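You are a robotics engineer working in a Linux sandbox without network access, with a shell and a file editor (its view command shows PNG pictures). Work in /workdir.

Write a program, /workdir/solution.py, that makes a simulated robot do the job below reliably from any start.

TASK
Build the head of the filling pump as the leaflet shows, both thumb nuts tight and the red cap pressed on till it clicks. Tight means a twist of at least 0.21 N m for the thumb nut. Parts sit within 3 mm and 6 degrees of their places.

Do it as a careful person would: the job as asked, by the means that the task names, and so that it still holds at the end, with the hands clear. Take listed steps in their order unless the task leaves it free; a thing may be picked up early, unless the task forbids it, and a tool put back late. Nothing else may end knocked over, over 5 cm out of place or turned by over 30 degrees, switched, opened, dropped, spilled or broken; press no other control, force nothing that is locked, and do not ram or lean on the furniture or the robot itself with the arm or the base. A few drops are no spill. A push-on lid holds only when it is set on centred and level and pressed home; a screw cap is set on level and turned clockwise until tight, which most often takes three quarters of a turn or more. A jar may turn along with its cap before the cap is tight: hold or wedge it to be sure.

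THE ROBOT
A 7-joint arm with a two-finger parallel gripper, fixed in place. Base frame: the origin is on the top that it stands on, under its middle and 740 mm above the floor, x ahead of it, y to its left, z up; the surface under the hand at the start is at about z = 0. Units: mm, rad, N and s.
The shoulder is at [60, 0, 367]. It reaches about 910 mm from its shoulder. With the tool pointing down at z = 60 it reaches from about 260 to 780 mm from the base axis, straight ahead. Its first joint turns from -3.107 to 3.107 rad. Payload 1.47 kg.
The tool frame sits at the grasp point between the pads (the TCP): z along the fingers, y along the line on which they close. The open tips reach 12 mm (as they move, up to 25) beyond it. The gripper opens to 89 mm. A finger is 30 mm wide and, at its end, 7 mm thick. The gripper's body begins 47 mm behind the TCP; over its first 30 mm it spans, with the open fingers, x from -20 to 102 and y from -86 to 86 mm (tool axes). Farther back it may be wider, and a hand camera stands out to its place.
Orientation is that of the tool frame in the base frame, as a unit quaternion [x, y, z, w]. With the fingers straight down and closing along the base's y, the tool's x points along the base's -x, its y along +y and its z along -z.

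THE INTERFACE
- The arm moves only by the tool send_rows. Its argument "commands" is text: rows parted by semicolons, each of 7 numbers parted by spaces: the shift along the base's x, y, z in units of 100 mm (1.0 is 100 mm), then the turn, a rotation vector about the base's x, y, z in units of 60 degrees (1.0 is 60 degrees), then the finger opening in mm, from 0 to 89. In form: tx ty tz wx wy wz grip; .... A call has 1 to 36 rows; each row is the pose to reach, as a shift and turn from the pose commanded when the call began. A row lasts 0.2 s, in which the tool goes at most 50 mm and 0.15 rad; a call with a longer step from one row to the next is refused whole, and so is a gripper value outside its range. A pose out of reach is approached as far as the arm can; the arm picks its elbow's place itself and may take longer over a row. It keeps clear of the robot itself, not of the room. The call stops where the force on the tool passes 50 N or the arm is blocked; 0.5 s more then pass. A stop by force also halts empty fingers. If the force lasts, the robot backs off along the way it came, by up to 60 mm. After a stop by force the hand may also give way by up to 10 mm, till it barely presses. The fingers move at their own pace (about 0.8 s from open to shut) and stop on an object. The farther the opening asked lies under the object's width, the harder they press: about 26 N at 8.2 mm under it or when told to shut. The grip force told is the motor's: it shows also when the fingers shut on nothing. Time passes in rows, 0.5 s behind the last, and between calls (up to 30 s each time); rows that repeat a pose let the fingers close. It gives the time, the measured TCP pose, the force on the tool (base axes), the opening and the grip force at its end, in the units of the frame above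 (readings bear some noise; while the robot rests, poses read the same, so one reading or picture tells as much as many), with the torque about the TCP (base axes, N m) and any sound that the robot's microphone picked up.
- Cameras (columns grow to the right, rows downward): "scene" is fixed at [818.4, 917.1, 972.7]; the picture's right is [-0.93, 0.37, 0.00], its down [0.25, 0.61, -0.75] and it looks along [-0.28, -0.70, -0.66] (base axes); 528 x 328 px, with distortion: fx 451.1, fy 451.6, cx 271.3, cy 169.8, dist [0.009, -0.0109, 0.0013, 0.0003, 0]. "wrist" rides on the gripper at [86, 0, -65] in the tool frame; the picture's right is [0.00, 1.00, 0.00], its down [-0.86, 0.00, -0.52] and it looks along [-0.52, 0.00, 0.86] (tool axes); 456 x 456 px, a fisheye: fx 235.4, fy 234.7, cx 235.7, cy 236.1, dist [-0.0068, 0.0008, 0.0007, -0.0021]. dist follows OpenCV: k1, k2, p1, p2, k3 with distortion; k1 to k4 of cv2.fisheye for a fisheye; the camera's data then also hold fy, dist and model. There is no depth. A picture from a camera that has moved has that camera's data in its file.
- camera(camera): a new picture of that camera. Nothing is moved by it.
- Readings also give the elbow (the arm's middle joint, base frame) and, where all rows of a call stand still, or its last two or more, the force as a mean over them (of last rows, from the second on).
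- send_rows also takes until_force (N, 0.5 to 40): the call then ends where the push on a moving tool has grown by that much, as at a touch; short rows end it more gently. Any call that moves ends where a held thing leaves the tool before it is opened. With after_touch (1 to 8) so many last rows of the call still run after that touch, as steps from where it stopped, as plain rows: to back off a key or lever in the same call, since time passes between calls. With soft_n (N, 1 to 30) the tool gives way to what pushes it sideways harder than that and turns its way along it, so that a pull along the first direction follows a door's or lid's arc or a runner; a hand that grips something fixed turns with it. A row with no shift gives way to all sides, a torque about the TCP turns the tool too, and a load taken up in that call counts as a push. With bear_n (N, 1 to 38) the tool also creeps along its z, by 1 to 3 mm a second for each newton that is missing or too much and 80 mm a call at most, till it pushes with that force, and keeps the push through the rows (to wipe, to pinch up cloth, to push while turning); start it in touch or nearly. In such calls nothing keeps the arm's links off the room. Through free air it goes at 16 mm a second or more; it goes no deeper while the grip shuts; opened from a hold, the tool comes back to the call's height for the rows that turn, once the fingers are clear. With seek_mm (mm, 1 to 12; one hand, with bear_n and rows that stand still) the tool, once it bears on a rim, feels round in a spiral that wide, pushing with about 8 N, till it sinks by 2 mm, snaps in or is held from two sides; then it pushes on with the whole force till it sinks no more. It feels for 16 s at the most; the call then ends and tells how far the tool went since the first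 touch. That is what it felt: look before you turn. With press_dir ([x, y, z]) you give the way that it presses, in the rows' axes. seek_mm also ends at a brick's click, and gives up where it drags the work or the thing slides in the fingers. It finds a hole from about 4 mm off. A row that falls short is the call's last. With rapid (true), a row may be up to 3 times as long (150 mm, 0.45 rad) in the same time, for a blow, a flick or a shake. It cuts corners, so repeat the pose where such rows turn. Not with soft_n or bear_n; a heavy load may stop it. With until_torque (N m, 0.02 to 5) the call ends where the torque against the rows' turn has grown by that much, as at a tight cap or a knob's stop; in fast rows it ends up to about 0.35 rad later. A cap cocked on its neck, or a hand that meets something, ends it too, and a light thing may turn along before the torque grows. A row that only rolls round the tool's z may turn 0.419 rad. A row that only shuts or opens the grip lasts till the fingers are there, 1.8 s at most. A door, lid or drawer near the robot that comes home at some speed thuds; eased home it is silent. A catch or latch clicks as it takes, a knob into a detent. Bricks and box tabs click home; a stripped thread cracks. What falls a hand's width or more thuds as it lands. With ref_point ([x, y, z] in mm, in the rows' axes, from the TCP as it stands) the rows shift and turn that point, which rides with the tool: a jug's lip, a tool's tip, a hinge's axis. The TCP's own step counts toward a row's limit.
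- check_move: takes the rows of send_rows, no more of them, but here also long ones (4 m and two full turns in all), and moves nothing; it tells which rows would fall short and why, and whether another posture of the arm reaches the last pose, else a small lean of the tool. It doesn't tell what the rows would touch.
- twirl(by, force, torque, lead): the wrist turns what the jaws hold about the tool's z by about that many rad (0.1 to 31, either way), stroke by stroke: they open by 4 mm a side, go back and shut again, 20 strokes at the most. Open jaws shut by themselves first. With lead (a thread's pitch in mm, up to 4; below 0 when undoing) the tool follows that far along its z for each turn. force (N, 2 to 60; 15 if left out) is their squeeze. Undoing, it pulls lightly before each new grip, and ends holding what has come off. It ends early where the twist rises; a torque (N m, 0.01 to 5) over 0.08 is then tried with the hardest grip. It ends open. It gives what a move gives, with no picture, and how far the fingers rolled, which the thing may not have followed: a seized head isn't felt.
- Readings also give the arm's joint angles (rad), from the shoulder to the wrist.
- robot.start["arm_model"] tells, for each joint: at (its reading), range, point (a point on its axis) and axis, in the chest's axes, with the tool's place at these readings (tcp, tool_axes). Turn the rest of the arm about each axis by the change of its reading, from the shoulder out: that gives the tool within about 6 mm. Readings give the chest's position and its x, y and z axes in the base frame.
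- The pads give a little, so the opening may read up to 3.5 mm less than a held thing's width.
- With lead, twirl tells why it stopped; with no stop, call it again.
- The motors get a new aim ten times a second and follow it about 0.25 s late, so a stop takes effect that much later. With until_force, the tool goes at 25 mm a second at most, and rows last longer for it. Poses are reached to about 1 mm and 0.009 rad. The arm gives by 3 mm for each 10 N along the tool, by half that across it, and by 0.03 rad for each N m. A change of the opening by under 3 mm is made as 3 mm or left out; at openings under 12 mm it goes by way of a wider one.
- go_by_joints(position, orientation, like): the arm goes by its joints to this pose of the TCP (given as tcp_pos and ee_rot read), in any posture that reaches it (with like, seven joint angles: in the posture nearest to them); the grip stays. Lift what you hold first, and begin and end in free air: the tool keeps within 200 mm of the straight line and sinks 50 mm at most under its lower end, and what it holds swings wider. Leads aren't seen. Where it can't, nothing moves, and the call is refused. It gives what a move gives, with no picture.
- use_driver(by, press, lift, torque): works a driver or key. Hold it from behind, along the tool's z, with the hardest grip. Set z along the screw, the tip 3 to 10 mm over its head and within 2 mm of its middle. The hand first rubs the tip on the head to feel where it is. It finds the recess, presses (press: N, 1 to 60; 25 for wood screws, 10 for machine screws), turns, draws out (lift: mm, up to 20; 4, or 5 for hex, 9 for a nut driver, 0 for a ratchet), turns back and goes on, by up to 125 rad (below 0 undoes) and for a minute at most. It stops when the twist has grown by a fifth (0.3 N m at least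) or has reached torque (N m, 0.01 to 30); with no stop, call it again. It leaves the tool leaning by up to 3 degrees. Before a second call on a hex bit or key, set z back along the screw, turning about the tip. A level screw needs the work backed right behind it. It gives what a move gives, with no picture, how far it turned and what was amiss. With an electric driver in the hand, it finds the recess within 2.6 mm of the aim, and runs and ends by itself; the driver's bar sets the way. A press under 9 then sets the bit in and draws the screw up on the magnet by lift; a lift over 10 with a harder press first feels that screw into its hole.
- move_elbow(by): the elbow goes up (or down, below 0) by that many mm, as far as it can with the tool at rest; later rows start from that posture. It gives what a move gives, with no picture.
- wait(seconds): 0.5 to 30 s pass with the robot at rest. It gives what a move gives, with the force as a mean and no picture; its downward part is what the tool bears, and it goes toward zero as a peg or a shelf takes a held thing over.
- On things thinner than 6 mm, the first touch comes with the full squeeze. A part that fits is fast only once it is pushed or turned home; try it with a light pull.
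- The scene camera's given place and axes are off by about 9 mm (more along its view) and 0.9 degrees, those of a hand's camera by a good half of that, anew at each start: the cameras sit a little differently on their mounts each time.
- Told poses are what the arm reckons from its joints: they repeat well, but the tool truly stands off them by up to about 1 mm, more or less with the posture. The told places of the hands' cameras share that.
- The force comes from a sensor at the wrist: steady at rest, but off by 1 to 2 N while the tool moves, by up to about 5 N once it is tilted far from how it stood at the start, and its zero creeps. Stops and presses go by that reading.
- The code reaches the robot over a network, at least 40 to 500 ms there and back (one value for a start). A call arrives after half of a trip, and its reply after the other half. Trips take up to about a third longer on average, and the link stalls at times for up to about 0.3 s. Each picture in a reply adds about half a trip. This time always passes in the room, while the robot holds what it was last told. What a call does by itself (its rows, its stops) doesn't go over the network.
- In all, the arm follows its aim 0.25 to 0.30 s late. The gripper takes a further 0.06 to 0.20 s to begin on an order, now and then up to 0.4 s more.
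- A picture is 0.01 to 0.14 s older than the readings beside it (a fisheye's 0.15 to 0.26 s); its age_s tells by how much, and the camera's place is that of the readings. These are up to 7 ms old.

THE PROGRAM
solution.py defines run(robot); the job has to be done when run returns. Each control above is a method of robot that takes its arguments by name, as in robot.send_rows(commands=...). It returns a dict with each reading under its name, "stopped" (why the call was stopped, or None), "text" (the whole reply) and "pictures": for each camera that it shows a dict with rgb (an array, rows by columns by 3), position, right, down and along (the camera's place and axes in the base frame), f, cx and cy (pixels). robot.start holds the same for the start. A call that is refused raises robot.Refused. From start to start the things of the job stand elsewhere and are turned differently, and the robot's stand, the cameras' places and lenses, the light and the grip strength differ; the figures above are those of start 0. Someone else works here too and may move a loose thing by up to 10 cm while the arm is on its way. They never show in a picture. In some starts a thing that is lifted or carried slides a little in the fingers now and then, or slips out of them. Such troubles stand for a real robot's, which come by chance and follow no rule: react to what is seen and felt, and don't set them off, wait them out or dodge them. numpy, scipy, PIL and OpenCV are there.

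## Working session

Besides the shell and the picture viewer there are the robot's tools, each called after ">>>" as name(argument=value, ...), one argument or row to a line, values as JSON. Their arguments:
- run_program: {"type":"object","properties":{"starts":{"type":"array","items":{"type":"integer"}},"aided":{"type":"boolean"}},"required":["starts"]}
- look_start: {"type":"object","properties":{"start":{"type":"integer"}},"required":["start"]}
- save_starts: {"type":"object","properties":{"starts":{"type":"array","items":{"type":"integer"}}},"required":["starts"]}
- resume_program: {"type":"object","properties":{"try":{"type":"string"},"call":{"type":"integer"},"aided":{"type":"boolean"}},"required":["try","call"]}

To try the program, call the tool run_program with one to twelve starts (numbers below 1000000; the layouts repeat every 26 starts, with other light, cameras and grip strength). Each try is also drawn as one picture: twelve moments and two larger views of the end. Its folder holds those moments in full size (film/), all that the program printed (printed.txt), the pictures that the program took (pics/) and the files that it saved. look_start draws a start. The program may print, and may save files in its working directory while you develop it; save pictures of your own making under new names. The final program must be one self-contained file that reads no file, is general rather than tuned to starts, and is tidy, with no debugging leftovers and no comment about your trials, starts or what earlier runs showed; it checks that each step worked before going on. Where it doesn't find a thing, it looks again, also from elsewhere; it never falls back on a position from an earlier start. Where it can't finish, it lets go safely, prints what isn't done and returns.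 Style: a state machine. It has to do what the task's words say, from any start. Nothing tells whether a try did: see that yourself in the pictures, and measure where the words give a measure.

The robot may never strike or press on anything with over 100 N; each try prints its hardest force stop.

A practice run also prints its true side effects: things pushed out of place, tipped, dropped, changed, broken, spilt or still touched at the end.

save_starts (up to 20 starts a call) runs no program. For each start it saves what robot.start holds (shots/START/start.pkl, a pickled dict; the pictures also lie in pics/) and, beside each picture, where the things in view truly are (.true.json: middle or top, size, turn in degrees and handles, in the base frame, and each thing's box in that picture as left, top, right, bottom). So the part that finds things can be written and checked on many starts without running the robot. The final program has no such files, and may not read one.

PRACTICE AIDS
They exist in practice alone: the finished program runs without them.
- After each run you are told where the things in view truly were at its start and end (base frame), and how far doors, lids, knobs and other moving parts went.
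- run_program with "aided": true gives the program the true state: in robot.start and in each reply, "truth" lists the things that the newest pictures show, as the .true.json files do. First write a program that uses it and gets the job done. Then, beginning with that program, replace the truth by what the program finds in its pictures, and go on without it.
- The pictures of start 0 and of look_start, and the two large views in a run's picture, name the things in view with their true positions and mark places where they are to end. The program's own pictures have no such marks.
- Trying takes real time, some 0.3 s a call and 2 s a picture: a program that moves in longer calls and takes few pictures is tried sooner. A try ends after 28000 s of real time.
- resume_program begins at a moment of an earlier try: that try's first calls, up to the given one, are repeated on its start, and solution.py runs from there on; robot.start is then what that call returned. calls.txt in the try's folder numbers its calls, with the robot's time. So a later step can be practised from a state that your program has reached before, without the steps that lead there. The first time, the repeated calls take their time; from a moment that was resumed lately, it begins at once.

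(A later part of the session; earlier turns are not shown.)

```bash
cd /workdir && cat src/20_view.py src/25_finding.py
```

```text
# ---------------------------------------------------------------- pictures

def gradient_of(image):
    return np.stack([cv2.Sobel(image, cv2.CV_32F, *order, scale=0.125) for order in ((1, 0), (0, 1))], -1)


def edge_field(gradient, usable):
    """Edges as complex numbers: the angle is twice the gradient's, the length nears 1 on a clear edge."""
    tensor = ((gradient[..., 0] + 1j * gradient[..., 1]) ** 2).mean(-1)
    grain = np.median(np.abs(tensor[usable])) if usable.any() else 0.0
    return (tensor / (np.abs(tensor) + 4 + 8 * grain)).astype(np.complex64)


def facing(normals):
    """The factors that turn the edge field into its accord with these normals."""
    return (normals[..., 0] - 1j * normals[..., 1]) ** 2


class View:
    """One picture of the hand's camera. Its frame is the told one, corrected by the camera's true mounting."""

    def __init__(self, picture, tool, gap, mount):
        self.rgb = picture["rgb"].astype(np.float32)
        self.focal = np.array([picture["f"], picture.get("fy", picture["f"])])
        self.middle = np.array([picture["cx"], picture["cy"]])
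        self.size = np.array(self.rgb.shape[1::-1])
        self.dist = picture["dist"]
        axes = np.stack([picture["right"], picture["down"], picture["along"]], 1)
        self.told = Pose(picture["position"], Rotation.from_matrix(axes).as_matrix())
        self.tool, self.mount = tool, mount
        self.hand = Body(hand_at(round(gap), camera=False), tool)
        self.smooth = cv2.GaussianBlur(np.sqrt(self.rgb + 4) * 22, (0, 0), 0.6)
        self.open_part = np.zeros(self.rgb.shape[:2], bool)
        self.open_part[self.size[1] // 7:self.size[1] * 4 // 7, self.size[0] // 7:self.size[0] * 6 // 7] = True
        self.edges = self.novel = edge_field(gradient_of(self.smooth), self.open_part)
        self.ground = np.median(self.rgb[self.open_part], axis=0)

    @property
    def pose(self):
        return self.told.nudged(self.mount)

    def pixels(self, points, pose=None):
        x, y, z = np.moveaxis((pose or self.pose).local(points), -1, 0)
        r = np.maximum(np.hypot(x, y), 1e-9)
        angle = np.minimum(np.arctan2(r, z), 1.5)
        scale = angle * np.polyval([*self.dist[3::-1], 1], angle * angle) / r
        return np.stack([x * scale, y * scale], -1) * self.focal + self.middle

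    def sees(self, points, bodies=()):
        pixels, eye = self.pixels(points), self.pose.p
        seen = ((pixels > 3) & (pixels < self.size - 4)).all(-1)
        seen &= np.linalg.norm(pixels - self.middle, axis=-1) < 0.52 * self.size[0]
        for body in [self.hand, *bodies]:
            seen &= ~body.hides(points, eye)
        return seen

    @staticmethod
    def sample(image, pixels):
        layers = np.atleast_3d(image).view(np.float32)
        flat = pixels.astype(np.float32).reshape(-1, 2)
        padded = np.pad(flat, ((0, 512 - len(flat) % 512), (0, 0))).reshape(-1, 512, 2)
        values = cv2.remap(layers, padded, None, cv2.INTER_LINEAR).reshape(-1, layers.shape[2])[:len(flat)]
        return values.view(image.dtype).reshape(*pixels.shape[:-1], *image.shape[2:])

    def find_edges(self, pixels, normals, reach):
        """Along each normal: the offset of the likeliest edge, and its strength."""
        offsets = np.arange(-reach - 1, reach + 1.01, 0.5)
        profile = self.sample(self.smooth, pixels[:, None] + normals[:, None] * offsets[:, None])
        slope = np.sqrt(((profile[:, 2:] - profile[:, :-2]) ** 2).mean(-1))
        inner = slope[:, 1:-1]
        peak = (inner >= slope[:, :-2]) & (inner > slope[:, 2:])
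        weight = np.exp(-0.5 * (offsets[2:-2] / (0.6 * reach)) ** 2)
        best = np.argmax(peak * np.sqrt(inner) * weight, 1)
        rows = np.arange(len(best))
        a, b, c = (slope[rows, best + i] for i in range(3))
        shift = 0.25 * (a - c) / np.minimum(a - 2 * b + c, -1e-6)
        return offsets[best + 2] + np.clip(shift, -0.25, 0.25), b * peak[rows, best]

    def outline(self, body, others=()):
        """The body's edges, in its own frame, that this picture should show."""
        edges = body.shape.edges(body.pose.local(self.pose.p))
        return edges[self.sees(body.pose(edges[:, 0]), others)]

    def discount(self, bodies):
        """Keeps as novel only those edges that are no soft shadows and that none of these bodies accounts for."""
        fresh = np.ones_like(self.rgb[..., :1])
        around = [offset for offset in itertools.product(range(-3, 4), repeat=2) if np.hypot(*offset) < 3.7]
        for body in bodies:
            edges = np.concatenate([body.shape.all_edges, body.shape.edges(body.pose.local(self.pose.p))])
            pixels, normals = self.trace(edges[self.sees(body.pose(edges[:, 0]), bodies)], body.pose)
            x, y = np.round(pixels[:, None] + around).astype(int).T
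            alike = (self.edges[y, x] * facing(normals)).real > 0.2 * np.abs(self.edges[y, x])
            fresh[y[alike], x[alike]] = 0
        gradient, fresh = gradient_of(self.smooth), fresh[..., None]
        soft = fresh / (1 + (gradient ** 2).sum((2, 3), keepdims=True) / 200) ** 2
        shading, share = (ndimage.gaussian_filter(image, (3, 3, 0, 0)) for image in (gradient * soft, soft))
        self.novel = edge_field(fresh * (gradient - shading / (share + 0.01)), self.open_part)

    def trace(self, edges, pose, camera=None):
        """Where edges fall in the picture, and their normals there."""
        pixels = self.pixels(pose(edges[:, 0]), camera)
        along = unit(self.pixels(pose(edges[:, 0] + 0.1 * edges[:, 1]), camera) - pixels)
        return pixels, along[:, ::-1] * [-1, 1]

    def accord(self, pixels, normals, field=None):
        """From -1 to 1: how clearly the picture has edges with these normals at these pixels."""
        return (self.sample(self.edges if field is None else field, pixels) * facing(normals)).real

    def agreement(self, body, others=()):
        return self.accord(*self.trace(self.outline(body, others), body.pose))

    def closure(self, body, others):
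        """How far the picture has the body's outline on all sides alike, and how much of it lies in sight."""
        whole = len(body.shape.edges(body.pose.local(self.pose.p)))
        edges = self.outline(body, others)
        pixels, normals = self.trace(edges, body.pose)
        outward = np.sign(((self.pixels(body.pose(edges[:, 0] + edges[:, 2])) - pixels) * normals).sum(1))
        accord = self.accord(pixels, normals, self.novel)
        return (accord.sum() - np.linalg.norm((accord * outward) @ normals)) / whole, len(edges) / whole


def settle(shape, views, frames, play, others, reaches):
    """Fits figures, each free by about its `play`, so that the shape's edges fall on those in the views.

    frames(figures, view) gives the shape's frame and the camera's.
    """
    figures, ones = np.zeros(len(play)), np.eye(len(play))
    outlines = [view.outline(Body(shape, frames(figures, view)[0]), others) for view in views]
    for reach in reaches:
        slopes, offsets, trust = [], [], []
        for view, edges in zip(views, outlines):
            pixels, normals = view.trace(edges, *frames(figures * play, view))
            offset, strength = view.find_edges(pixels, normals, reach)
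            moved = [frames((figures + 0.01 * one) * play, view) for one in ones]
            slopes.append(np.stack([100 * ((view.pixels(pose(edges[:, 0]), camera) - pixels) * normals).sum(1)
                                    for pose, camera in moved], 1))
            offsets.append(offset)
            trust.append(np.clip(strength / 15, 0, 1) ** 2)
        slopes, offsets, trust = map(np.concatenate, (slopes, offsets, trust))
        step = np.zeros(len(play))
        for scale in (reach, reach / 2, reach / 4, reach / 5):
            weights = trust / (1 + ((offsets - slopes @ step) / scale) ** 2)
            step = np.linalg.solve((slopes.T * weights) @ slopes + ones, (slopes.T * weights) @ offsets - figures)
        figures += step
    return figures * play


class Chart:
    """Views laid flat onto level planes over a square of the table, and merged."""

    COARSE = 4

    def __init__(self, views, centre, reach, cell, bodies):
        self.views, self.cell, self.bodies = views, cell, bodies
        self.count = int(2 * reach / cell / self.COARSE + 1)
        self.corner = np.asarray(centre[:2]) - (self.count * self.COARSE - 1) * cell / 2
        self.layers = {}

    def points(self, z=0.0, every=1):
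        steps = (np.arange(self.count * self.COARSE // every) * every + (every - 1) / 2) * self.cell
        x, y = np.meshgrid(self.corner[0] + steps, self.corner[1] + steps)
        return np.dstack([x, y, np.full_like(x, z)])

    def layer(self, z):
        """At this height: the edge field, the colour against the table's, and where any view sees."""
        if z not in self.layers:
            self.layers = {**dict(list(self.layers.items())[-15:]), z: self.lay(z)}
        return self.layers[z]

    def lay(self, z):
        points, size = self.points(z, self.COARSE), (self.count * self.COARSE,) * 2
        edges, colour, total = 0, 0, 1e-6
        for view in self.views:
            ray = view.pose.p - points
            sharpness = view.sees(points, self.bodies) * 300 ** 3 * np.abs(ray[..., 2]) / (ray * ray).sum(-1) ** 2
            weight = cv2.resize(sharpness.astype(np.float32), size)
            pixels = cv2.resize(view.pixels(points).astype(np.float32), size)
            flat = cv2.GaussianBlur(cv2.remap(view.smooth, pixels, None, cv2.INTER_LINEAR), (0, 0), 0.6)
            edges = edges + weight * edge_field(gradient_of(flat), weight > 0)
            colour = colour + weight[..., None] * cv2.remap(view.rgb, pixels, None, cv2.INTER_LINEAR) / view.ground
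            total = total + weight
        return ndimage.gaussian_filter(edges / total, 0.6), colour / total[..., None], total > 1e-3

    def matches(self, shape, rest, period, wanted, count):
        """The best places for the shape, resting so, among the cells that are wanted: (score, frame) pairs."""
        edges = shape.edges(rest.local(1e4 * UP))
        edges = edges[shape.distance(edges[:, 0] - edges[:, 2] + 6 * rest.R[2]) > 0]
        points, tangents = rest(edges[:, 0]), edges[:, 1] @ rest.R.T
        chosen = np.flatnonzero(np.abs(tangents[:, 2]) < 0.9)
        chosen = chosen[spread(0, len(chosen), min(len(chosen), 80)).astype(int)]
        heights, layers = np.unique(4 * np.round(points[chosen, 2] / 4), return_inverse=True)
        places = (points[chosen, 0] + 1j * points[chosen, 1]) / self.cell
        across = -facing(unit(tangents[chosen, :2]))
        border = int(np.abs(places).max() + 2)
        fields = np.pad([self.layer(z)[0] for z in heights], ((0, 0), (border, border), (border, border)))
        rows, columns = np.nonzero(wanted)
        cells = (rows + border) * fields.shape[2] + columns + border
        best, yaws = np.zeros(wanted.shape), np.zeros(wanted.shape)
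        for yaw in spread(0, period, period * np.abs(places).max() / 1.5):
            turned = np.round(places * np.exp(1j * yaw))
            offsets = ((layers * fields.shape[1] + turned.imag) * fields.shape[2] + turned.real).astype(int)
            phases = (across * np.exp(-2j * yaw) / len(across)).astype(np.complex64)
            score = np.concatenate([(fields.ravel()[some[:, None] + offsets] @ phases).real
                                    for some in np.array_split(cells, len(cells) // 4000 + 1)])
            better = score > best[rows, columns]
            best[rows[better], columns[better]], yaws[rows[better], columns[better]] = score[better], yaw
        rows, columns = np.nonzero((best == ndimage.maximum_filter(best, int(16 / self.cell))) & (best > 0.05))
        ranked = sorted(zip(best[rows, columns], rows, columns), reverse=True)[:count]
        return [(score, Pose.flat(*self.corner + self.cell * np.array([column, row]), 0, yaws[row, column]) @ rest)
                for score, row, column in ranked]
# ---------------------------------------------------------------- finding things

def slid(pose, figures):
    """A frame shifted over the table and turned about the upright."""
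    return Pose(pose.p + [figures[0], figures[1], 0], turn(UP * figures[2]) @ pose.R)


def fit_on_level(shape, pose, views, others, play=(4, 4, 0.1), reaches=(4, 3, 2, 1.5, 1.5)):
    return slid(pose, settle(shape, views, lambda figures, view: (slid(pose, figures), view.pose), play, others, reaches))


def support(body, views, others):
    """How well the views bear the body's edges out (-1 to 1), and how many edge points they show."""
    agreement = np.concatenate([view.agreement(body, others) for view in views])
    return agreement.sum() / (len(agreement) + 5), len(agreement)


def find_housing(views, centre, reach, cell):
    chart = Chart(views, centre, reach, cell, ROBOT)
    edges, _, seen = chart.layer(DISC)
    busy = ndimage.uniform_filter(np.abs(edges), int(60 / cell)) > 0.2
    found = chart.matches(HOUSING, Pose(), 2 * np.pi, busy & seen, 1)
    return Body(HOUSING, found[0][1]) if found and found[0][0] > 0.27 else None


def calibrate(spot, views):
    """The housing's frame and the camera's mounting that make these near views of it agree, and their least support."""
    play = np.array([10, 10, 0.1, 4, 4, 4, 0.008, 0.008, 0.008])
    marks = HOUSING.wire[::20]
    singles = [(view, body.pose) for view in views if (body := find_housing([view], spot, 150, 2.0))]
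    groups = [[(view, other) for view, other in singles if np.all(np.less(pose.apart(other), (35, 0.25)))]
              for _, pose in singles]
    if not groups:
        return 0.0, None, None
    group, fits = max(groups, key=len), []
    targets = [(view, view.pixels(pose(marks), view.told)) for view, pose in group]

    def frames(figures, view):
        return slid(group[0][1], figures), view.told.nudged(figures[3:])

    def misfit(figures, depth):
        misses = [3 * figures / play, [100 * (figures[5] - depth)]]
        for view, pixels in targets:
            pose, camera = frames(figures, view)
            misses.append(0.2 * (view.pixels(pose(marks), camera) - pixels).ravel())
        return np.concatenate(misses)

    for depth in range(-21, 22, 7):
        figures = optimize.least_squares(misfit, depth * np.eye(9)[5], x_scale=play, loss="soft_l1", args=[depth]).x
        for reaches in ((5, 4, 3, 3), (3, 2, 2, 1.5)):
            figures = figures + settle(HOUSING, views, lambda f, view: frames(figures + f, view), play, [], reaches)
        pose, supports = slid(group[0][1], figures), []
        for view in views:
            edges = view.outline(Body(HOUSING, pose))
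            supports.append(view.accord(*view.trace(edges, *frames(figures, view))).mean())
        fits.append((min(supports), pose, figures[3:]))
    return max(fits, key=lambda fit: fit[0])


def find_leaflet(views, housing):
    chart = Chart(views, housing.pose((0, 200, 0)), 450, 4.0, [housing])
    behind = housing.pose.local(chart.points())
    wanted = (np.abs(behind[..., 0]) < 220) & (np.abs(behind[..., 1] - 290) < 90)
    found = chart.matches(LEAFLET, Pose.flat(0, 0, 0, housing.pose.yaw - 0.4), 0.8, wanted, 4)
    bodies = [Body(LEAFLET, fit_on_level(LEAFLET, pose, views, [housing])) for _, pose in found]
    return max(bodies, key=lambda body: support(body, views, [housing])[0], default=None)


def belief(part, views, others):
    """From 0 to about 0.8: how well the views show this part here, by its edges and its colour."""
    kind, colours = part.kind, []
    for view in views:
        edges = view.outline(Body(kind.painted, part.pose), others)
        pixels = view.pixels(part.pose([edges[:, 0] - 3 * edges[:, 2], edges[:, 0] + 16 * edges[:, 2]]))
        colours.append(view.sample(view.rgb, pixels) / view.ground)
    likeness = kind.likeness(np.concatenate(colours, 1))
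    inside, around = likeness.sum(1) / (likeness.shape[1] + 1)
    blurred = max(0, around - max(0.45, kind.likeness(np.ones(3))))
    closed, shown = np.transpose([view.closure(part, others) for view in views])
    return closed @ shown / max(shown @ shown, 1) * np.clip(0.25 + 1.5 * inside, 0, 1) * max(0, 1 - 3 * blurred)


def search(kind, rest, chart, area, others, count):
    """The likeliest places in an area for a part that rests so, as (belief, part) pairs."""
    edges, colour, _ = chart.layer(4 * np.round(rest(kind.painted.wire)[:, 2].max() / 4))
    cue = area * ndimage.uniform_filter(kind.likeness(colour) * np.abs(edges), int(2 * kind.painted.radius / chart.cell))
    period = 2 * np.pi if abs(rest.R[2, 2]) < 0.9 else 2 * np.pi / kind.folds if kind.folds else 0
    if kind.shape.radius > 30:
        cue[1::2] = cue[:, 1::2] = 0
    wanted = cue > max(0.01, np.sort(cue, None)[-min(cue.size, 20000 if period else 80000)])
    parts = [Part(kind, fit_on_level(kind.shape, pose, chart.views, others))
             for _, pose in chart.matches(kind.shape, rest, period, wanted, count)]
    return [(belief(part, chart.views, others), part) for part in parts]


def suspects(kind, views, centre, bodies, count):
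    """Points near something to lie on, at which the views agree on novel edges of this kind's colour."""
    steps, radius = np.arange(-240, 241, 5.0), kind.shape.radius
    points = np.stack(np.meshgrid(centre[0] + steps, centre[1] + steps, np.arange(6, 180, 7.0)), -1).reshape(-1, 3)
    busy = [body for body in bodies if body.shape in (LEAFLET, BACKDROP, STAND, COLUMN)]
    room = points[:, 2].copy()
    for body in bodies:
        near = np.linalg.norm(points - body.middle, axis=1) < body.shape.radius + radius
        distance = body.distance(points[near])
        room[near] = np.minimum(room[near], np.where(distance < 15, -radius, np.inf) if body in busy else distance)
    points = points[(room > 6 - radius / 4) & (room < 0.8 * radius)]
    logs, shown = -np.linalg.norm(points[:, :2] - centre[:2], axis=1) / 150, 0
    for view in views:
        colour = ndimage.maximum_filter(kind.likeness(cv2.blur(view.rgb, (3, 3)) / view.ground), 5)
        cue = np.abs(view.novel) ** 2 * (0.1 + colour)
        for size in (1.2 * radius, 0.6 * radius):
            cue = ndimage.uniform_filter(cue, int(size))
        eye = view.pose.p
        behind = eye + (points - eye) * eye[2] / np.maximum(eye[2] - points[:, 2:], 20)
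        seen = view.sees(points, [body for body in bodies if body.shape is HOUSING]) & view.sees(behind, busy)
        logs, shown = logs + seen * np.log(view.sample(cue.astype(np.float32), view.pixels(points)) + 0.005), shown + seen
    merit = (logs + np.log(0.02)) / (shown + 1)
    points, picks = points[np.argsort(-merit)[:20000]][np.sort(merit)[::-1][:20000] > np.log(0.02)], []
    while len(points) and len(picks) < count:
        picks.append(points[0])
        points = points[np.linalg.norm(points - points[0], axis=1) > 0.8 * radius]
    return picks


def orient(kind, views, spot):
    """For each attitude of the kind, its best frame near the spot by the novel edges: (score, frame) pairs."""
    shape, step = kind.shape, max(1.5, kind.shape.radius / 14)
    shifts = step * np.array(list(itertools.product(range(-8, 9), repeat=3)))
    windows = []
    for view in [view for view in views if view.sees(spot[None])[0]]:
        moves = np.round(view.pixels(spot + shifts) - view.pixels(spot)).astype(int)
        moves, which = np.unique(moves @ [1, view.size[0]], return_inverse=True)
        windows.append((view, ndimage.gaussian_filter(view.novel, step / 2).ravel(), moves, which))
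    found = []
    for axes in kind.attitudes:
        pose, total = Pose(spot - axes @ shape.middle, axes), np.zeros(len(shifts))
        for view, field, moves, which in windows:
            edges = shape.edges(pose.local(view.pose.p))
            pixels, normals = view.trace(edges[spread(0, len(edges), 60).astype(int)], pose)
            cells = np.round(pixels).astype(int) @ [1, view.size[0]]
            accord = (field.take(moves[:, None] + cells, mode="clip") @ facing(normals).astype(np.complex64)).real / 60
            total += (accord[which] - 0.1) * np.sqrt(len(edges))
        found.append((total.max(), pose.shifted(shifts[np.argmax(total)])))
    return sorted(found, key=lambda pair: -pair[0])


def fit_freely(shape, pose, views, others):
    middle = pose @ Pose(shape.middle)

    def frames(figures, view):
        return middle.nudged(figures) @ Pose(-shape.middle), view.pose

    return frames(settle(shape, views, frames, (2, 2, 2, 0.1, 0.1, 0.1), others, (4, 3, 2, 1.5, 1.5)), views[0])[0]


def fit_upright(shape, pose, views, others, shifts):
    """Fits the shape near each of these shifts up from its frame, as (support, frame) pairs."""
    fits = []
    for start in (pose.shifted(shift * UP) for shift in shifts):
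        figures = settle(shape, views, lambda f, view: (slid(start, f).shifted(f[3] * UP), view.pose),
                         (0.7, 0.7, 0.03, 0.4), others, (4, 3, 2, 1.5))
        body = Body(shape, slid(start, figures).shifted(figures[3] * UP))
        fits.append((support(body, views, others)[0], body.pose))
    return fits


def fit_in_hand(kind, hold, view, others):
    """The held part's frame in the tool's, allowing for its having slid down between the pads."""
    steady, *slides = fit_upright(kind.shape, view.tool @ hold, [view], others, [0, *range(-4, -17, -2)])
    best = max(slides, key=lambda fit: fit[0])
    return view.tool.inverse() @ (best if best[0] > max(steady[0] + 0.08, 0.3) else steady)[1]
```

```bash
cd /workdir && cat src/30_kinematics.py src/40_arm.py src/50_planner.py
```

```text
# ---------------------------------------------------------------- the arm's chain

SHOULDER = np.array([60.0, 0.0, 367.0])
UPPER_ARM = np.array([52.5, 0.0, 293.0])
FOREARM = np.array([-77.5, 0.0, 342.5])
WRIST = np.array([-76.0, 0.0, 247.0])
ELBOW_SWING = 110.0


def about(axis, angles):
    cross = np.cross(np.eye(3), np.eye(3)[axis])
    return np.eye(3) + np.multiply.outer(np.sin(angles), cross) + np.multiply.outer(1 - np.cos(angles), cross @ cross)


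def chain(q):
    """Elbow, wrist and tool frame at these joint angles."""
    upper = about(2, q[0]) @ about(1, q[1]) @ about(2, q[2])
    fore = upper @ about(1, q[3])
    hand = fore @ about(2, q[4]) @ about(1, q[5])
    elbow = SHOULDER + upper @ UPPER_ARM
    wrist = elbow + fore @ FOREARM
    return elbow, wrist, Pose(wrist + hand @ WRIST, hand @ about(2, q[6] + np.pi))


def postures(tool, limits):
    """Sets of joint angles that give this tool frame, with the elbow on top and the wrist not rolled over."""
    q7 = np.linspace(*limits[6], 360)
    hand = tool.R @ about(2, -q7 - np.pi)
    reach = tool.p - hand @ WRIST - SHOULDER
    a, b = np.linalg.norm(UPPER_ARM), np.linalg.norm(FOREARM)
    bend = ((reach ** 2).sum(1) - a * a - b * b) / (2 * a * b)
    q4 = np.arccos(np.clip(bend, -1, 1)) + np.arctan2(*UPPER_ARM[::2]) - np.arctan2(*FOREARM[::2])
    in_fore = about(1, -q4) @ UPPER_ARM + FOREARM
    in_hand = np.einsum("nij,ni->nj", hand, reach)
    sine = -in_hand[:, 1] / np.minimum(in_fore[:, 0], -1e-6)
    q5 = np.arcsin(np.clip(sine, -1, 1))
    q6 = wrap(np.arctan2(in_fore[:, 0] * np.cos(q5), in_fore[:, 2]) - np.arctan2(in_hand[:, 0], in_hand[:, 2]))
    upper = hand @ about(1, -q6) @ about(2, -q5) @ about(1, -q4)
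    side = np.where(upper[:, 2, 0] > 0, -1, 1)
    q1 = np.arctan2(side * upper[:, 1, 2], side * upper[:, 0, 2])
    q2 = side * np.arccos(np.clip(upper[:, 2, 2], -1, 1))
    q3 = np.arctan2(side * upper[:, 2, 1], -side * upper[:, 2, 0])
    elbow, sideways = upper @ UPPER_ARM, unit(np.cross(UP, reach))
    on_top = (np.abs((elbow * sideways).sum(1)) < ELBOW_SWING) & ((np.cross(elbow, reach) * sideways).sum(1) > 0)
    q = np.stack([q1, q2, q3, q4, q5, q6, q7], 1)[(np.abs(bend) < 1) & (np.abs(sine) < 0.97) & on_top]
    return q[((q >= limits[:, 0]) & (q <= limits[:, 1])).all(1)]


def strain(q, limits):
    """How awkward postures are: elbow swung out, wrist rolled over, joints near their ends."""
    room = np.minimum(q - limits[:, 0], limits[:, 1] - q)
    swing = np.abs(np.sin(q[:, 2]) * np.sin(q[:, 1]))
    return (0.25 * q[:, 2] ** 2 + 1.5 * swing ** 2 + 0.3 * q[:, 4] ** 2 + 0.03 * q[:, 6] ** 2
            + 25 * (np.maximum(0.3 - room, 0) ** 2).sum(1))


def best_posture(tool, limits, like=None):
    """The easiest joint angles for a tool frame (the last kept near `like`) and their strain; None if out of reach."""
    q = postures(tool, limits)
    if not len(q):
        return None, np.inf
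    effort = strain(q, limits)
    best = np.argmin(effort if like is None else effort + (q[:, 6] - like[6]) ** 2)
    return q[best], effort[best]


def hand_frame(position, heading, tilt=0.0):
    """Fingers down, the camera looking along `heading`; tilt leans the fingers that way too."""
    return Pose(position, about(2, heading) @ about(1, np.pi - tilt))
# ---------------------------------------------------------------- the controls

class Stuck(Exception):
    """A move could not be planned, was refused or did not get where it should."""


class Arm:
    """The robot's controls in terms of frames, and its latest readings."""

    def __init__(self, robot):
        self.robot = robot
        self.limits = np.array(robot.start["arm_model"]["range"])
        self.mount = np.zeros(6)
        self.note(robot.start)
        self.opening = self.gap
        self.first_view = View(robot.start["pictures"]["wrist"], self.tool, self.gap, self.mount)
        self.camera = self.tool.inverse() @ self.first_view.told

    def note(self, reply):
        self.tool = Pose(reply["tcp_pos"], Rotation.from_quat(reply["ee_rot"]).as_matrix())
        self.gap, self.joints = reply["finger_gap"], np.array(reply["joint angles"])
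        self.stopped, self.heard = reply["stopped"] or "", str(reply.get("heard") or "")
        return reply

    def call(self, control, **arguments):
        try:
            return getattr(self.robot, control)(**arguments)
        except self.robot.Refused as refusal:
            raise Stuck(str(refusal)) from refusal

    def look(self):
        return View(self.call("camera", camera="wrist")["pictures"]["wrist"], self.tool, self.gap, self.mount)

    def send(self, frames, **options):
        """Goes through the frames, a row each. True unless it was stopped or fell short."""
        for first in range(0, len(frames), 36):
            rows = [[*(frame.p - self.tool.p) / 100,
                     *Rotation.from_matrix(frame.R @ self.tool.R.T).as_rotvec() * 3 / np.pi, self.opening]
                    for frame in frames[first:first + 36]]
            commands = "; ".join(" ".join(f"{value:.5f}" for value in row) for row in rows)
            self.note(self.call("send_rows", commands=commands, **options))
            if self.stopped or self.tool.apart(frames[first + len(rows) - 1])[0] > 4:
                return False
        return True

    def move(self, target, step=15.0, **options):
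        """Goes straight to the target, by `step` mm a row."""
        return self.send(strides(self.tool, target, step), **options)

    def shift(self, by, step, **options):
        return self.move(self.tool.shifted(by), step, **options)

    def trim(self, target):
        """Takes out what a move left between the tool and its target."""
        for _ in range(2):
            distance, angle = self.tool.apart(target)
            if distance > 0.3 or angle > 0.006:
                self.move(target, 3.0, until_force=8)

    def fingers(self, opening):
        self.opening = float(np.clip(opening, 0, 89))
        self.send([self.tool] * 2)

    def swing(self, joints):
        """Goes to a posture joint by joint, or else takes the tool along the same way by rows."""
        target = chain(joints)[2]
        try:
            self.note(self.call("go_by_joints", position=target.p.tolist(), like=joints.tolist(),
                                orientation=Rotation.from_matrix(target.R).as_quat().tolist()))
        except Stuck:
            count = int(np.abs(joints - self.joints).sum() / 0.04) + 2
            self.send([chain(stop)[2] for stop in np.linspace(self.joints, joints, count)[1:]])
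        return not self.stopped and self.tool.apart(target)[0] < 8

    def twirl(self, **options):
        reply = self.note(self.call("twirl", **options))
        self.opening = self.gap
        return reply["text"]
# ---------------------------------------------------------------- planning

LIFT = 95.0
TRAVEL_ROOM = 20.0
STEEPEST = 1.45

# A way leads from a frame of the tool out to free air: its frames, in the tool's, and the posture at its end.
Way = collections.namedtuple("Way", "cost frames joints")
# A frame of the tool at a part, with a way for the open hand and one for the hand with the part in it.
Stance = collections.namedtuple("Stance", "cost tool open_way loaded_way")
Plan = collections.namedtuple("Plan", "cost grip pick")


def tilt_cost(tilt):
    return np.where(tilt < STEEPEST, 1.2 * tilt ** 2, np.inf)


def bearing(point):
    return np.arctan2(point[1] - SHOULDER[1], point[0] - SHOULDER[0])


def ring_frame(angle, radius=390.0, tilt=-0.3):
    """High over the table, with the camera on the outer side."""
    return hand_frame(SHOULDER * [1, 1, 0] + polar(radius, angle, 345), angle + np.pi, tilt)


def room_round(body, others, enough):
    """The free distance round a body, counted up to `enough`."""
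    for other in others:
        enough = body.clearance(other, enough)
        if enough < -3:
            break
    return enough


def ways_out(tool, rise):
    """The corners of ways from a tool frame to free air: up, leaning away from the arm, back, or aside first."""
    top, outward = rise * UP, bearing(tool.p)
    yield [tool.shifted(top)]
    for back in (-40 * tool.R[:, 2], -90 * tool.R[:, 2]):
        yield [tool.shifted(back), tool.shifted(back * [1, 1, 0] + top)]
    for lean in (0.15, 0.3):
        leaning = Pose(tool.p, turn(polar(lean, outward + QUARTER)) @ tool.R)
        yield [tool.shifted(0.15 * top), leaning.shifted(0.65 * top), leaning.shifted(top)]
    for length, angle in itertools.product((15, 40, 90), outward + np.radians([0, 45, -45, 90, -90, 135, -135, 180])):
        yield [tool.shifted(shift) for shift in (4 * UP, polar(length, angle, 4), polar(length, angle, rise))]


def lowest(body):
    return (body.shape.wire @ body.pose.R[2]).min() + body.pose.p[2]


class Planner:
    """Finds postures and ways that keep hand, arm and load clear of these bodies, and off the shunned frames."""

    def __init__(self, arm, bodies, shunned=()):
        self.arm, self.bodies, self.shunned, self.strains = arm, bodies, shunned, {}

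    def arm_room(self, joints):
        elbow, wrist, _ = chain(joints)
        points = np.linspace(elbow, wrist, 10)
        return min(points[:, 2].min(), *(body.shape.nearest(body.pose.local(points), 90)
                                         for body in self.bodies if body.shape is not COLUMN)) - 50

    def effort(self, tool):
        """What it costs the arm to hold the tool so."""
        key, tilt = (*np.round(tool.p / 12), *np.round(tool.R[:, ::2].ravel() * 30)), np.pi - tool.lean
        if key not in self.strains:
            self.strains[key] = best_posture(tool, self.arm.limits)[1] if tilt < STEEPEST else np.inf
        return tilt_cost(tilt) + 0.5 * self.strains[key]

    def strain_along(self, frames):
        """How much the arm's strain grows while the tool goes through the frames, and its last posture."""
        joints, first = best_posture(frames[0], self.arm.limits)
        worst = first
        for frame in frames:
            last, (joints, effort) = joints, best_posture(frame, self.arm.limits, joints)
            if joints is None or np.abs(joints - last)[3:].max() > 0.5 or self.arm_room(joints) < 0:
                return np.inf, None
            worst = max(worst, effort)
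        return worst - first, joints

    def way_out(self, tool, loads, ways, bound):
        """The easiest of the ways on which each load (shape, hold, bodies, room) keeps that room to those bodies."""
        best = None
        for count, way in enumerate(ways):
            cost = 0.1 * (len(way) - 1)
            if best and count > 4:
                break
            if cost < bound and room_round(Body(loads[0][0], way[-1]), self.bodies, 9.0) > 8:
                frames = [frame for a, b in itertools.pairwise([tool, *way]) for frame in strides(a, b, 14, 0.1)]
                if all(room_round(Body(shape, frame @ hold), others, 2.0) > room
                       for frame in frames for shape, hold, others, room in loads):
                    effort, joints = self.strain_along([tool, *frames[::-2][::-1]])
                    if cost + 0.5 * effort < bound:
                        best = Way(cost + 0.5 * effort, [tool.inverse() @ frame for frame in way], joints)
                        bound = best.cost - 0.1
        return best

    def tightness(self, tool, grip, hand, bound):
        """What it costs to work at a tool frame: for the arm, for want of room and for want of a view."""
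        if self.effort(tool) >= bound or any(far < 25 and angle < 0.45 for far, angle in map(tool.apart, self.shunned)):
            return np.inf
        headroom = lowest(Body(hand_at(round(grip.width)), tool))
        room = room_round(Body(hand, tool), self.bodies, 12.0) if headroom > 1.2 else 0
        if room < 1.5:
            return np.inf
        pinched = tool([(0, 0, fingertip(grip.width) + beyond) for beyond in (-8, 2)])
        hidden = np.any([body.hides(pinched, tool(self.arm.camera.p)) for body in self.bodies], axis=0)
        return self.effort(tool) + 0.4 * max(0, 4 - headroom) + 2 / room - 2 / 12 + 0.6 * hidden.mean()

    def stance(self, grip, places, part, rise, bound):
        """The best stance for the grip on a part in one of these frames; with `part` given, to pick that up."""
        hand = hand_at(round(grip.width + (PICK_ROOM if part else RELEASE_ROOM)))
        tools = [place @ grip.tool for place in places]
        ranked = sorted(((self.tightness(tool, grip, hand, bound), tool) for tool in tools), key=lambda pair: pair[0])
        for cost, tool in itertools.takewhile(lambda pair: pair[0] < bound, ranked[:5]):
            ways = list(itertools.islice(ways_out(tool, rise), None if part else 1))
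            way = loaded = self.way_out(tool, [(hand, Pose(), self.bodies + [part] * bool(part), 1.2)], ways, bound - cost)
            if way and part:
                others = [body for body in self.bodies if part.clearance(body, 0.0) > -4]
                loads = [(hand_at(round(grip.width)), Pose(), self.bodies, 1.2),
                         (part.shape, tool.inverse() @ part.pose, others, room_round(part, others, 2.0) - 0.5)]
                loaded = self.way_out(tool, loads, ways, bound - cost - way.cost)
            if loaded:
                return Stance(cost + way.cost + loaded.cost, tool, way, loaded)
        return None

    def put(self, grip, places, rise, bound=np.inf):
        return self.stance(grip, places, None, rise, bound)

    def plan(self, part, places, rise, rivals=25):
        """The best grip by which to pick the part up and bring it to one of the places, of the first and some rivals."""
        kind, best = part.kind, None
        starts = [part.pose @ alike for alike in kind.alike]
        pointing = np.array([grip.tool.R[:, 2] for grip in kind.grips])
        floors = np.array([grip.cost for grip in kind.grips])
        for frames in (starts, places):
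            downward = (-pointing @ np.array([frame.R[2] for frame in frames]).T).max(1)
            floors += tilt_cost(np.arccos(np.clip(downward, -1, 1)))
        for index in np.argsort(floors, kind="stable"):
            grip, bound = kind.grips[index], best.cost - 0.1 if best else 10.0
            if floors[index] >= bound or best and rivals <= 0:
                break
            pick = self.stance(grip, starts, part, LIFT, bound - grip.cost)
            put = pick and self.put(grip, places, rise, bound - grip.cost - pick.cost)
            rivals -= bool(best)
            if put:
                best = Plan(grip.cost + pick.cost + put.cost, grip, pick)
        return best

    def route(self, goal, gap, load):
        """Postures to pass through, joint by joint, from the arm's present one to the goal."""
        start, limits = self.arm.joints, self.arm.limits

        def room(joints):
            tool = chain(joints)[2]
            pieces = [Body(hand_at(round(gap)), tool)] + ([Body(load.shape, tool @ load.pose)] if load else [])
            return min(self.arm_room(joints) + TRAVEL_ROOM,
                       *(min(room_round(piece, self.bodies, TRAVEL_ROOM), lowest(piece)) for piece in pieces))

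        ends = [(chain(joints)[2].p, room(joints)) for joints in (start, goal)]

        def passable(a, b):
            for joints in np.linspace(a, b, int(np.abs(b - a).max() / 0.04) + 4)[1:-1]:
                place = chain(joints)[2].p
                needed = min(free - 2 + 0.15 * np.linalg.norm(place - end) for end, free in ends)
                if room(joints) < min(needed, TRAVEL_ROOM - 1):
                    return False
            return True

        def raised(joints, height):
            tool = chain(joints)[2]
            return best_posture(tool.shifted(max(0, height - tool.p[2]) * UP), limits, joints)[0]

        def on_ring(joints, height):
            tool = chain(joints)[2]
            return best_posture(Pose(ring_frame(bearing(tool.p)).p * [1, 1, 0] + height * UP, tool.R), limits, joints)[0]

        routes = [[start, goal]]
        for height in (170, 230, 290, 360):
            firsts, lasts = ([detour(joints, height) for detour in (raised, on_ring)] for joints in (start, goal))
            routes += [[start, stop, goal] for stop in firsts + lasts]
            routes += [[start, first, last, goal] for first in firsts for last in lasts]
        for route in routes:
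            if all(stop is not None for stop in route) and all(passable(a, b) for a, b in itertools.pairwise(route)):
                return [joints for a, b in itertools.pairwise(route) if np.abs(b - a).max() > 0.005
                        for joints in np.linspace(a, b, int(np.abs(b - a)[:6].max() / 1.1) + 2)[1:]]
        raise Stuck("no clear way")

    def vantage(self, spot, distance, used):
        """Joint angles from which the camera looks down on the spot, from elsewhere than the eyes used so far."""
        around = spot + np.concatenate([polar(radius, spread(0, 2 * np.pi, 8)) for radius in (15, 50, 100)])
        choices = []
        for heading, tilt in itertools.product(spread(0, 2 * np.pi, 12), (-0.3, 0.0, 0.35, 0.7)):
            frame = hand_frame((0, 0, 0), heading, tilt)
            camera = frame @ self.arm.camera
            ray = camera.R @ unit([0, -0.25, 1])
            eye = spot - distance * ray
            tool = frame.shifted(eye - camera.p)
            joints, effort = best_posture(tool, self.arm.limits)
            if joints is not None:
                hidden = np.any([body.hides(around, eye) for body in self.bodies], axis=0).mean()
                again = sum(np.exp(-np.linalg.norm(eye - other) / 120) for other in used)
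                choices.append((0.5 * effort + 2 * (1 + ray[2]) + 3 * hidden + 3 * again, tool, joints))
        for _, tool, joints in sorted(choices, key=lambda choice: choice[0]):
            if room_round(Body(hand_at(89), tool), self.bodies, 30.0) > 25 and self.arm_room(joints) > 10:
                return joints
        return None
```

```bash
cd /workdir && cat src/55_table.py
```

```text
# ---------------------------------------------------------------- the state of the table

FOUND = 0.33
HINTED = 0.2
THERE = 0.28
ARRIVAL = 180.0
SEARCH_SPOTS = [SHOULDER * [1, 1, 0] + polar(radius, angle) for radius, widest, count in ((330, 2.6, 6), (600, 1.9, 8))
                for angle in spread(-widest, widest, count)]


def pins_in(block):
    return [Part(PIN_KIND, block.pose @ Pose((x, 0, PIN_FOOT))) for x in PIN_HOLES]


class Table:
    """What is known to stand where."""

    def __init__(self):
        self.housing = None
        self.fixed, self.loose, self.fitted = list(ROBOT), [], []
        self.occupied, self.pins_in_block = [], len(PIN_HOLES)
        self.hints, self.inspected, self.mistaken = [], [], []

    def bodies(self, *but):
        return [body for body in self.fixed + self.loose + self.fitted if body not in but]

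    def of_kind(self, kind):
        return [part for part in self.loose if part.kind is kind]

    def missing(self, kind):
        needed = 1 if kind is BLOCK_KIND else sum(step.kind is kind for step in STEPS[len(self.fitted):])
        if kind is PIN_KIND and not self.of_kind(BLOCK_KIND):
            needed -= self.pins_in_block
        return needed - len(self.of_kind(kind))

    def holder(self, part):
        """The block that a pin stands in; any other part goes by itself."""
        upright_pin = part.kind is PIN_KIND and abs(part.pose.R[2, 2]) > 0.9
        blocks = self.of_kind(BLOCK_KIND) if upright_pin else []
        return next((block for block in blocks if block.distance(part.middle - 16 * UP) < -2), part)

    def group(self, part):
        """The part, and the pins that stand in it."""
        return [other for other in self.loose if self.holder(other) is part]

    def add(self, part, views):
        self.pins_in_block += self.holder(part) is not part
        self.loose.append(part)
        self.occupied.append(part.middle)
        if part.kind is BLOCK_KIND:
            self.loose += sorted(pins_in(part), key=lambda pin: -support(pin, views, [part])[0])[:self.pins_in_block]

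    def take(self, part):
        self.pins_in_block -= self.holder(part) is not part
        self.loose.remove(part)

    def forget(self, part):
        part = self.holder(part)
        self.loose = [other for other in self.loose if self.holder(other) is not part]
        self.suspect(part.kind, part.middle)

    def suspect(self, kind, spot):
        """Notes that a part of this kind has been lost here, so that all places are worth a look anew."""
        self.hints.insert(0, (kind, spot))
        self.inspected.clear()

    def next_spot(self):
        """Where to look for missing parts: where there was a hint of one, then all round. None if nowhere."""
        wanted = [kind for kind in KINDS if self.missing(kind) > 0]
        self.hints = [(kind, spot) for kind, spot in self.hints if kind in wanted]
        last = self.inspected[0] if self.inspected else self.housing.pose.p
        all_round = sorted(SEARCH_SPOTS, key=lambda spot: np.linalg.norm(spot - last)) if wanted else []
        for spot in [spot for _, spot in self.hints] + all_round:
            spot = spot * [1, 1, 0] + (DECK + 10) * (self.housing.distance(spot * [1, 1, 0] + 30 * UP) < 0) * UP
            if all(np.linalg.norm(spot - other) > 50 for other in self.inspected):
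                self.inspected.append(spot)
                return spot
        return None

    def levels(self):
        """The faces that a fallen part may lie on, as frames and half sizes."""
        tops = {COVER_KIND: (COVER_TOP, (84, 60)), BLOCK_KIND: (BLOCK_KIND.height, (60, 18))}
        faces = [(self.housing.pose.shifted(z * UP), half) for z, half in ((DECK, (100, 85)), (DISC, (30, 30)))]
        faces += [(part.pose.shifted(tops[part.kind][0] * UP), tops[part.kind][1])
                  for part in self.loose + self.fitted if part.kind in tops]
        return faces + [(Pose((0, 40, 100)), (140, 175))]

    def sightings(self, views, centre, reach, cell, fallen):
        """The missing parts that the views may show around the centre, as (belief, part) pairs."""
        bodies = self.bodies()
        for view in views if fallen else []:
            view.discount(bodies)
        chart, found = Chart(views, centre, reach, cell, bodies), []
        levels = [(Pose(R=self.housing.pose.R), (np.inf, np.inf))] + (self.levels() if fallen else [])
        for (face, half), kind in itertools.product(levels, [kind for kind in KINDS if self.missing(kind) > 0]):
            area = (np.abs(face.local(chart.points())[..., :2]) < half).all(-1)
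            for rest in kind.rests[:None if fallen else 1] if area.any() else []:
                found += search(kind, Pose(face.p * UP, face.R) @ rest, chart, area, bodies, self.missing(kind) + 4)
        for pin in [pin for block in self.of_kind(BLOCK_KIND) for pin in pins_in(block)]:
            found.append((belief(pin, views, bodies), pin))
        return [(certainty - 0.1 * sum(np.linalg.norm(part.middle - spot) < 10 for spot in self.mistaken), part)
                for certainty, part in found]

    def take_stock(self, views, centre, reach, cell, fallen=False):
        """Adds the missing parts that the views show, and returns them; fallen ones may lie any way, anywhere."""
        known = list(self.loose)
        for certainty, part in sorted(self.sightings(views, centre, reach, cell, fallen), key=lambda pair: -pair[0]):
            if self.missing(part.kind) > 0 and room_round(part, self.bodies(self.holder(part)), 1.0) > -2.5:
                if certainty > FOUND:
                    self.add(part, views)
                elif certainty > HINTED:
                    self.hints.append((part.kind, part.middle))
        return [part for part in self.loose if part not in known]

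    def follow(self, part, view):
        """Fits a loose part to a near view anew. False if the view shows that it is not there."""
        part = self.holder(part)
        others = self.bodies(part)
        whole = len(part.shape.edges(part.pose.local(view.pose.p)))
        if np.linalg.norm(view.pose.p - part.middle) > 380 or len(view.outline(part, others)) < 0.4 * whole:
            return True
        there = Part(part.kind, fit_on_level(part.shape, part.pose, [view], others, reaches=(6, 4, 3, 2, 1.5, 1.5)))
        if support(there, [view], others)[0] < THERE:
            self.forget(part)
            return False
        change = there.pose @ part.pose.inverse()
        for moved in self.group(part):
            moved.pose = change @ moved.pose
        return True

    def review(self, view):
        """Follows all loose parts in a view. True if none has left its place."""
        return all([self.follow(part, view) for part in [part for part in self.loose if self.holder(part) is part]])

    def spare_places(self, part, rest):
        """Frames in which the part rests so on open table, among where things have stood and in easy reach."""
        corners = np.array([0 * UP, *self.occupied, *self.housing.pose(CASE_CORNERS)], np.float32)
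        hull, others, radius = cv2.convexHull(corners[:, :2].copy()), self.bodies(part), part.shape.radius
        spots = np.concatenate([SHOULDER * [1, 1, 0] + polar(r, np.arange(-1.7, 1.7, 0.06)) for r in range(300, 601, 25)])
        spots = spots[[cv2.pointPolygonTest(hull, spot[:2].tolist(), True) > radius / 3 for spot in spots]]
        room = np.min([body.distance(spots + z * UP) for body in others for z in (10, 80)], axis=0)
        merit = np.minimum(room - radius, 110) - 0.06 * np.linalg.norm(spots - part.middle, axis=1)
        frames = [Pose.flat(*spot, yaw) @ rest @ alike for spot in spots[np.argsort(-merit)[:12:6]]
                  for yaw in spread(0, 2 * np.pi, 12) for alike in part.kind.alike[::len(part.kind.spins)]]
        return [frame for frame in frames if room_round(Body(part.shape, frame), others, 13.0) > 12]

    def seats(self, step):
        """The frames that a step's part may have in its seat, and how high over them it arrives."""
        return [self.housing.pose @ step.seat @ alike for alike in step.kind.alike], ARRIVAL - step.seat.p[2]

    def when_needed(self, part):
        """The step for which the part is last needed, and the other bodies that will be there by then."""
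        index = max(i for i, step in enumerate(STEPS) if step.kind is part.kind)
        built = [Part(step.kind, self.housing.pose @ step.seat) for step in STEPS[:index]]
        return STEPS[index], self.fixed + built + [other for other in self.loose
                                                   if other.kind not in [step.kind for step in STEPS[:index + 1]]]
```

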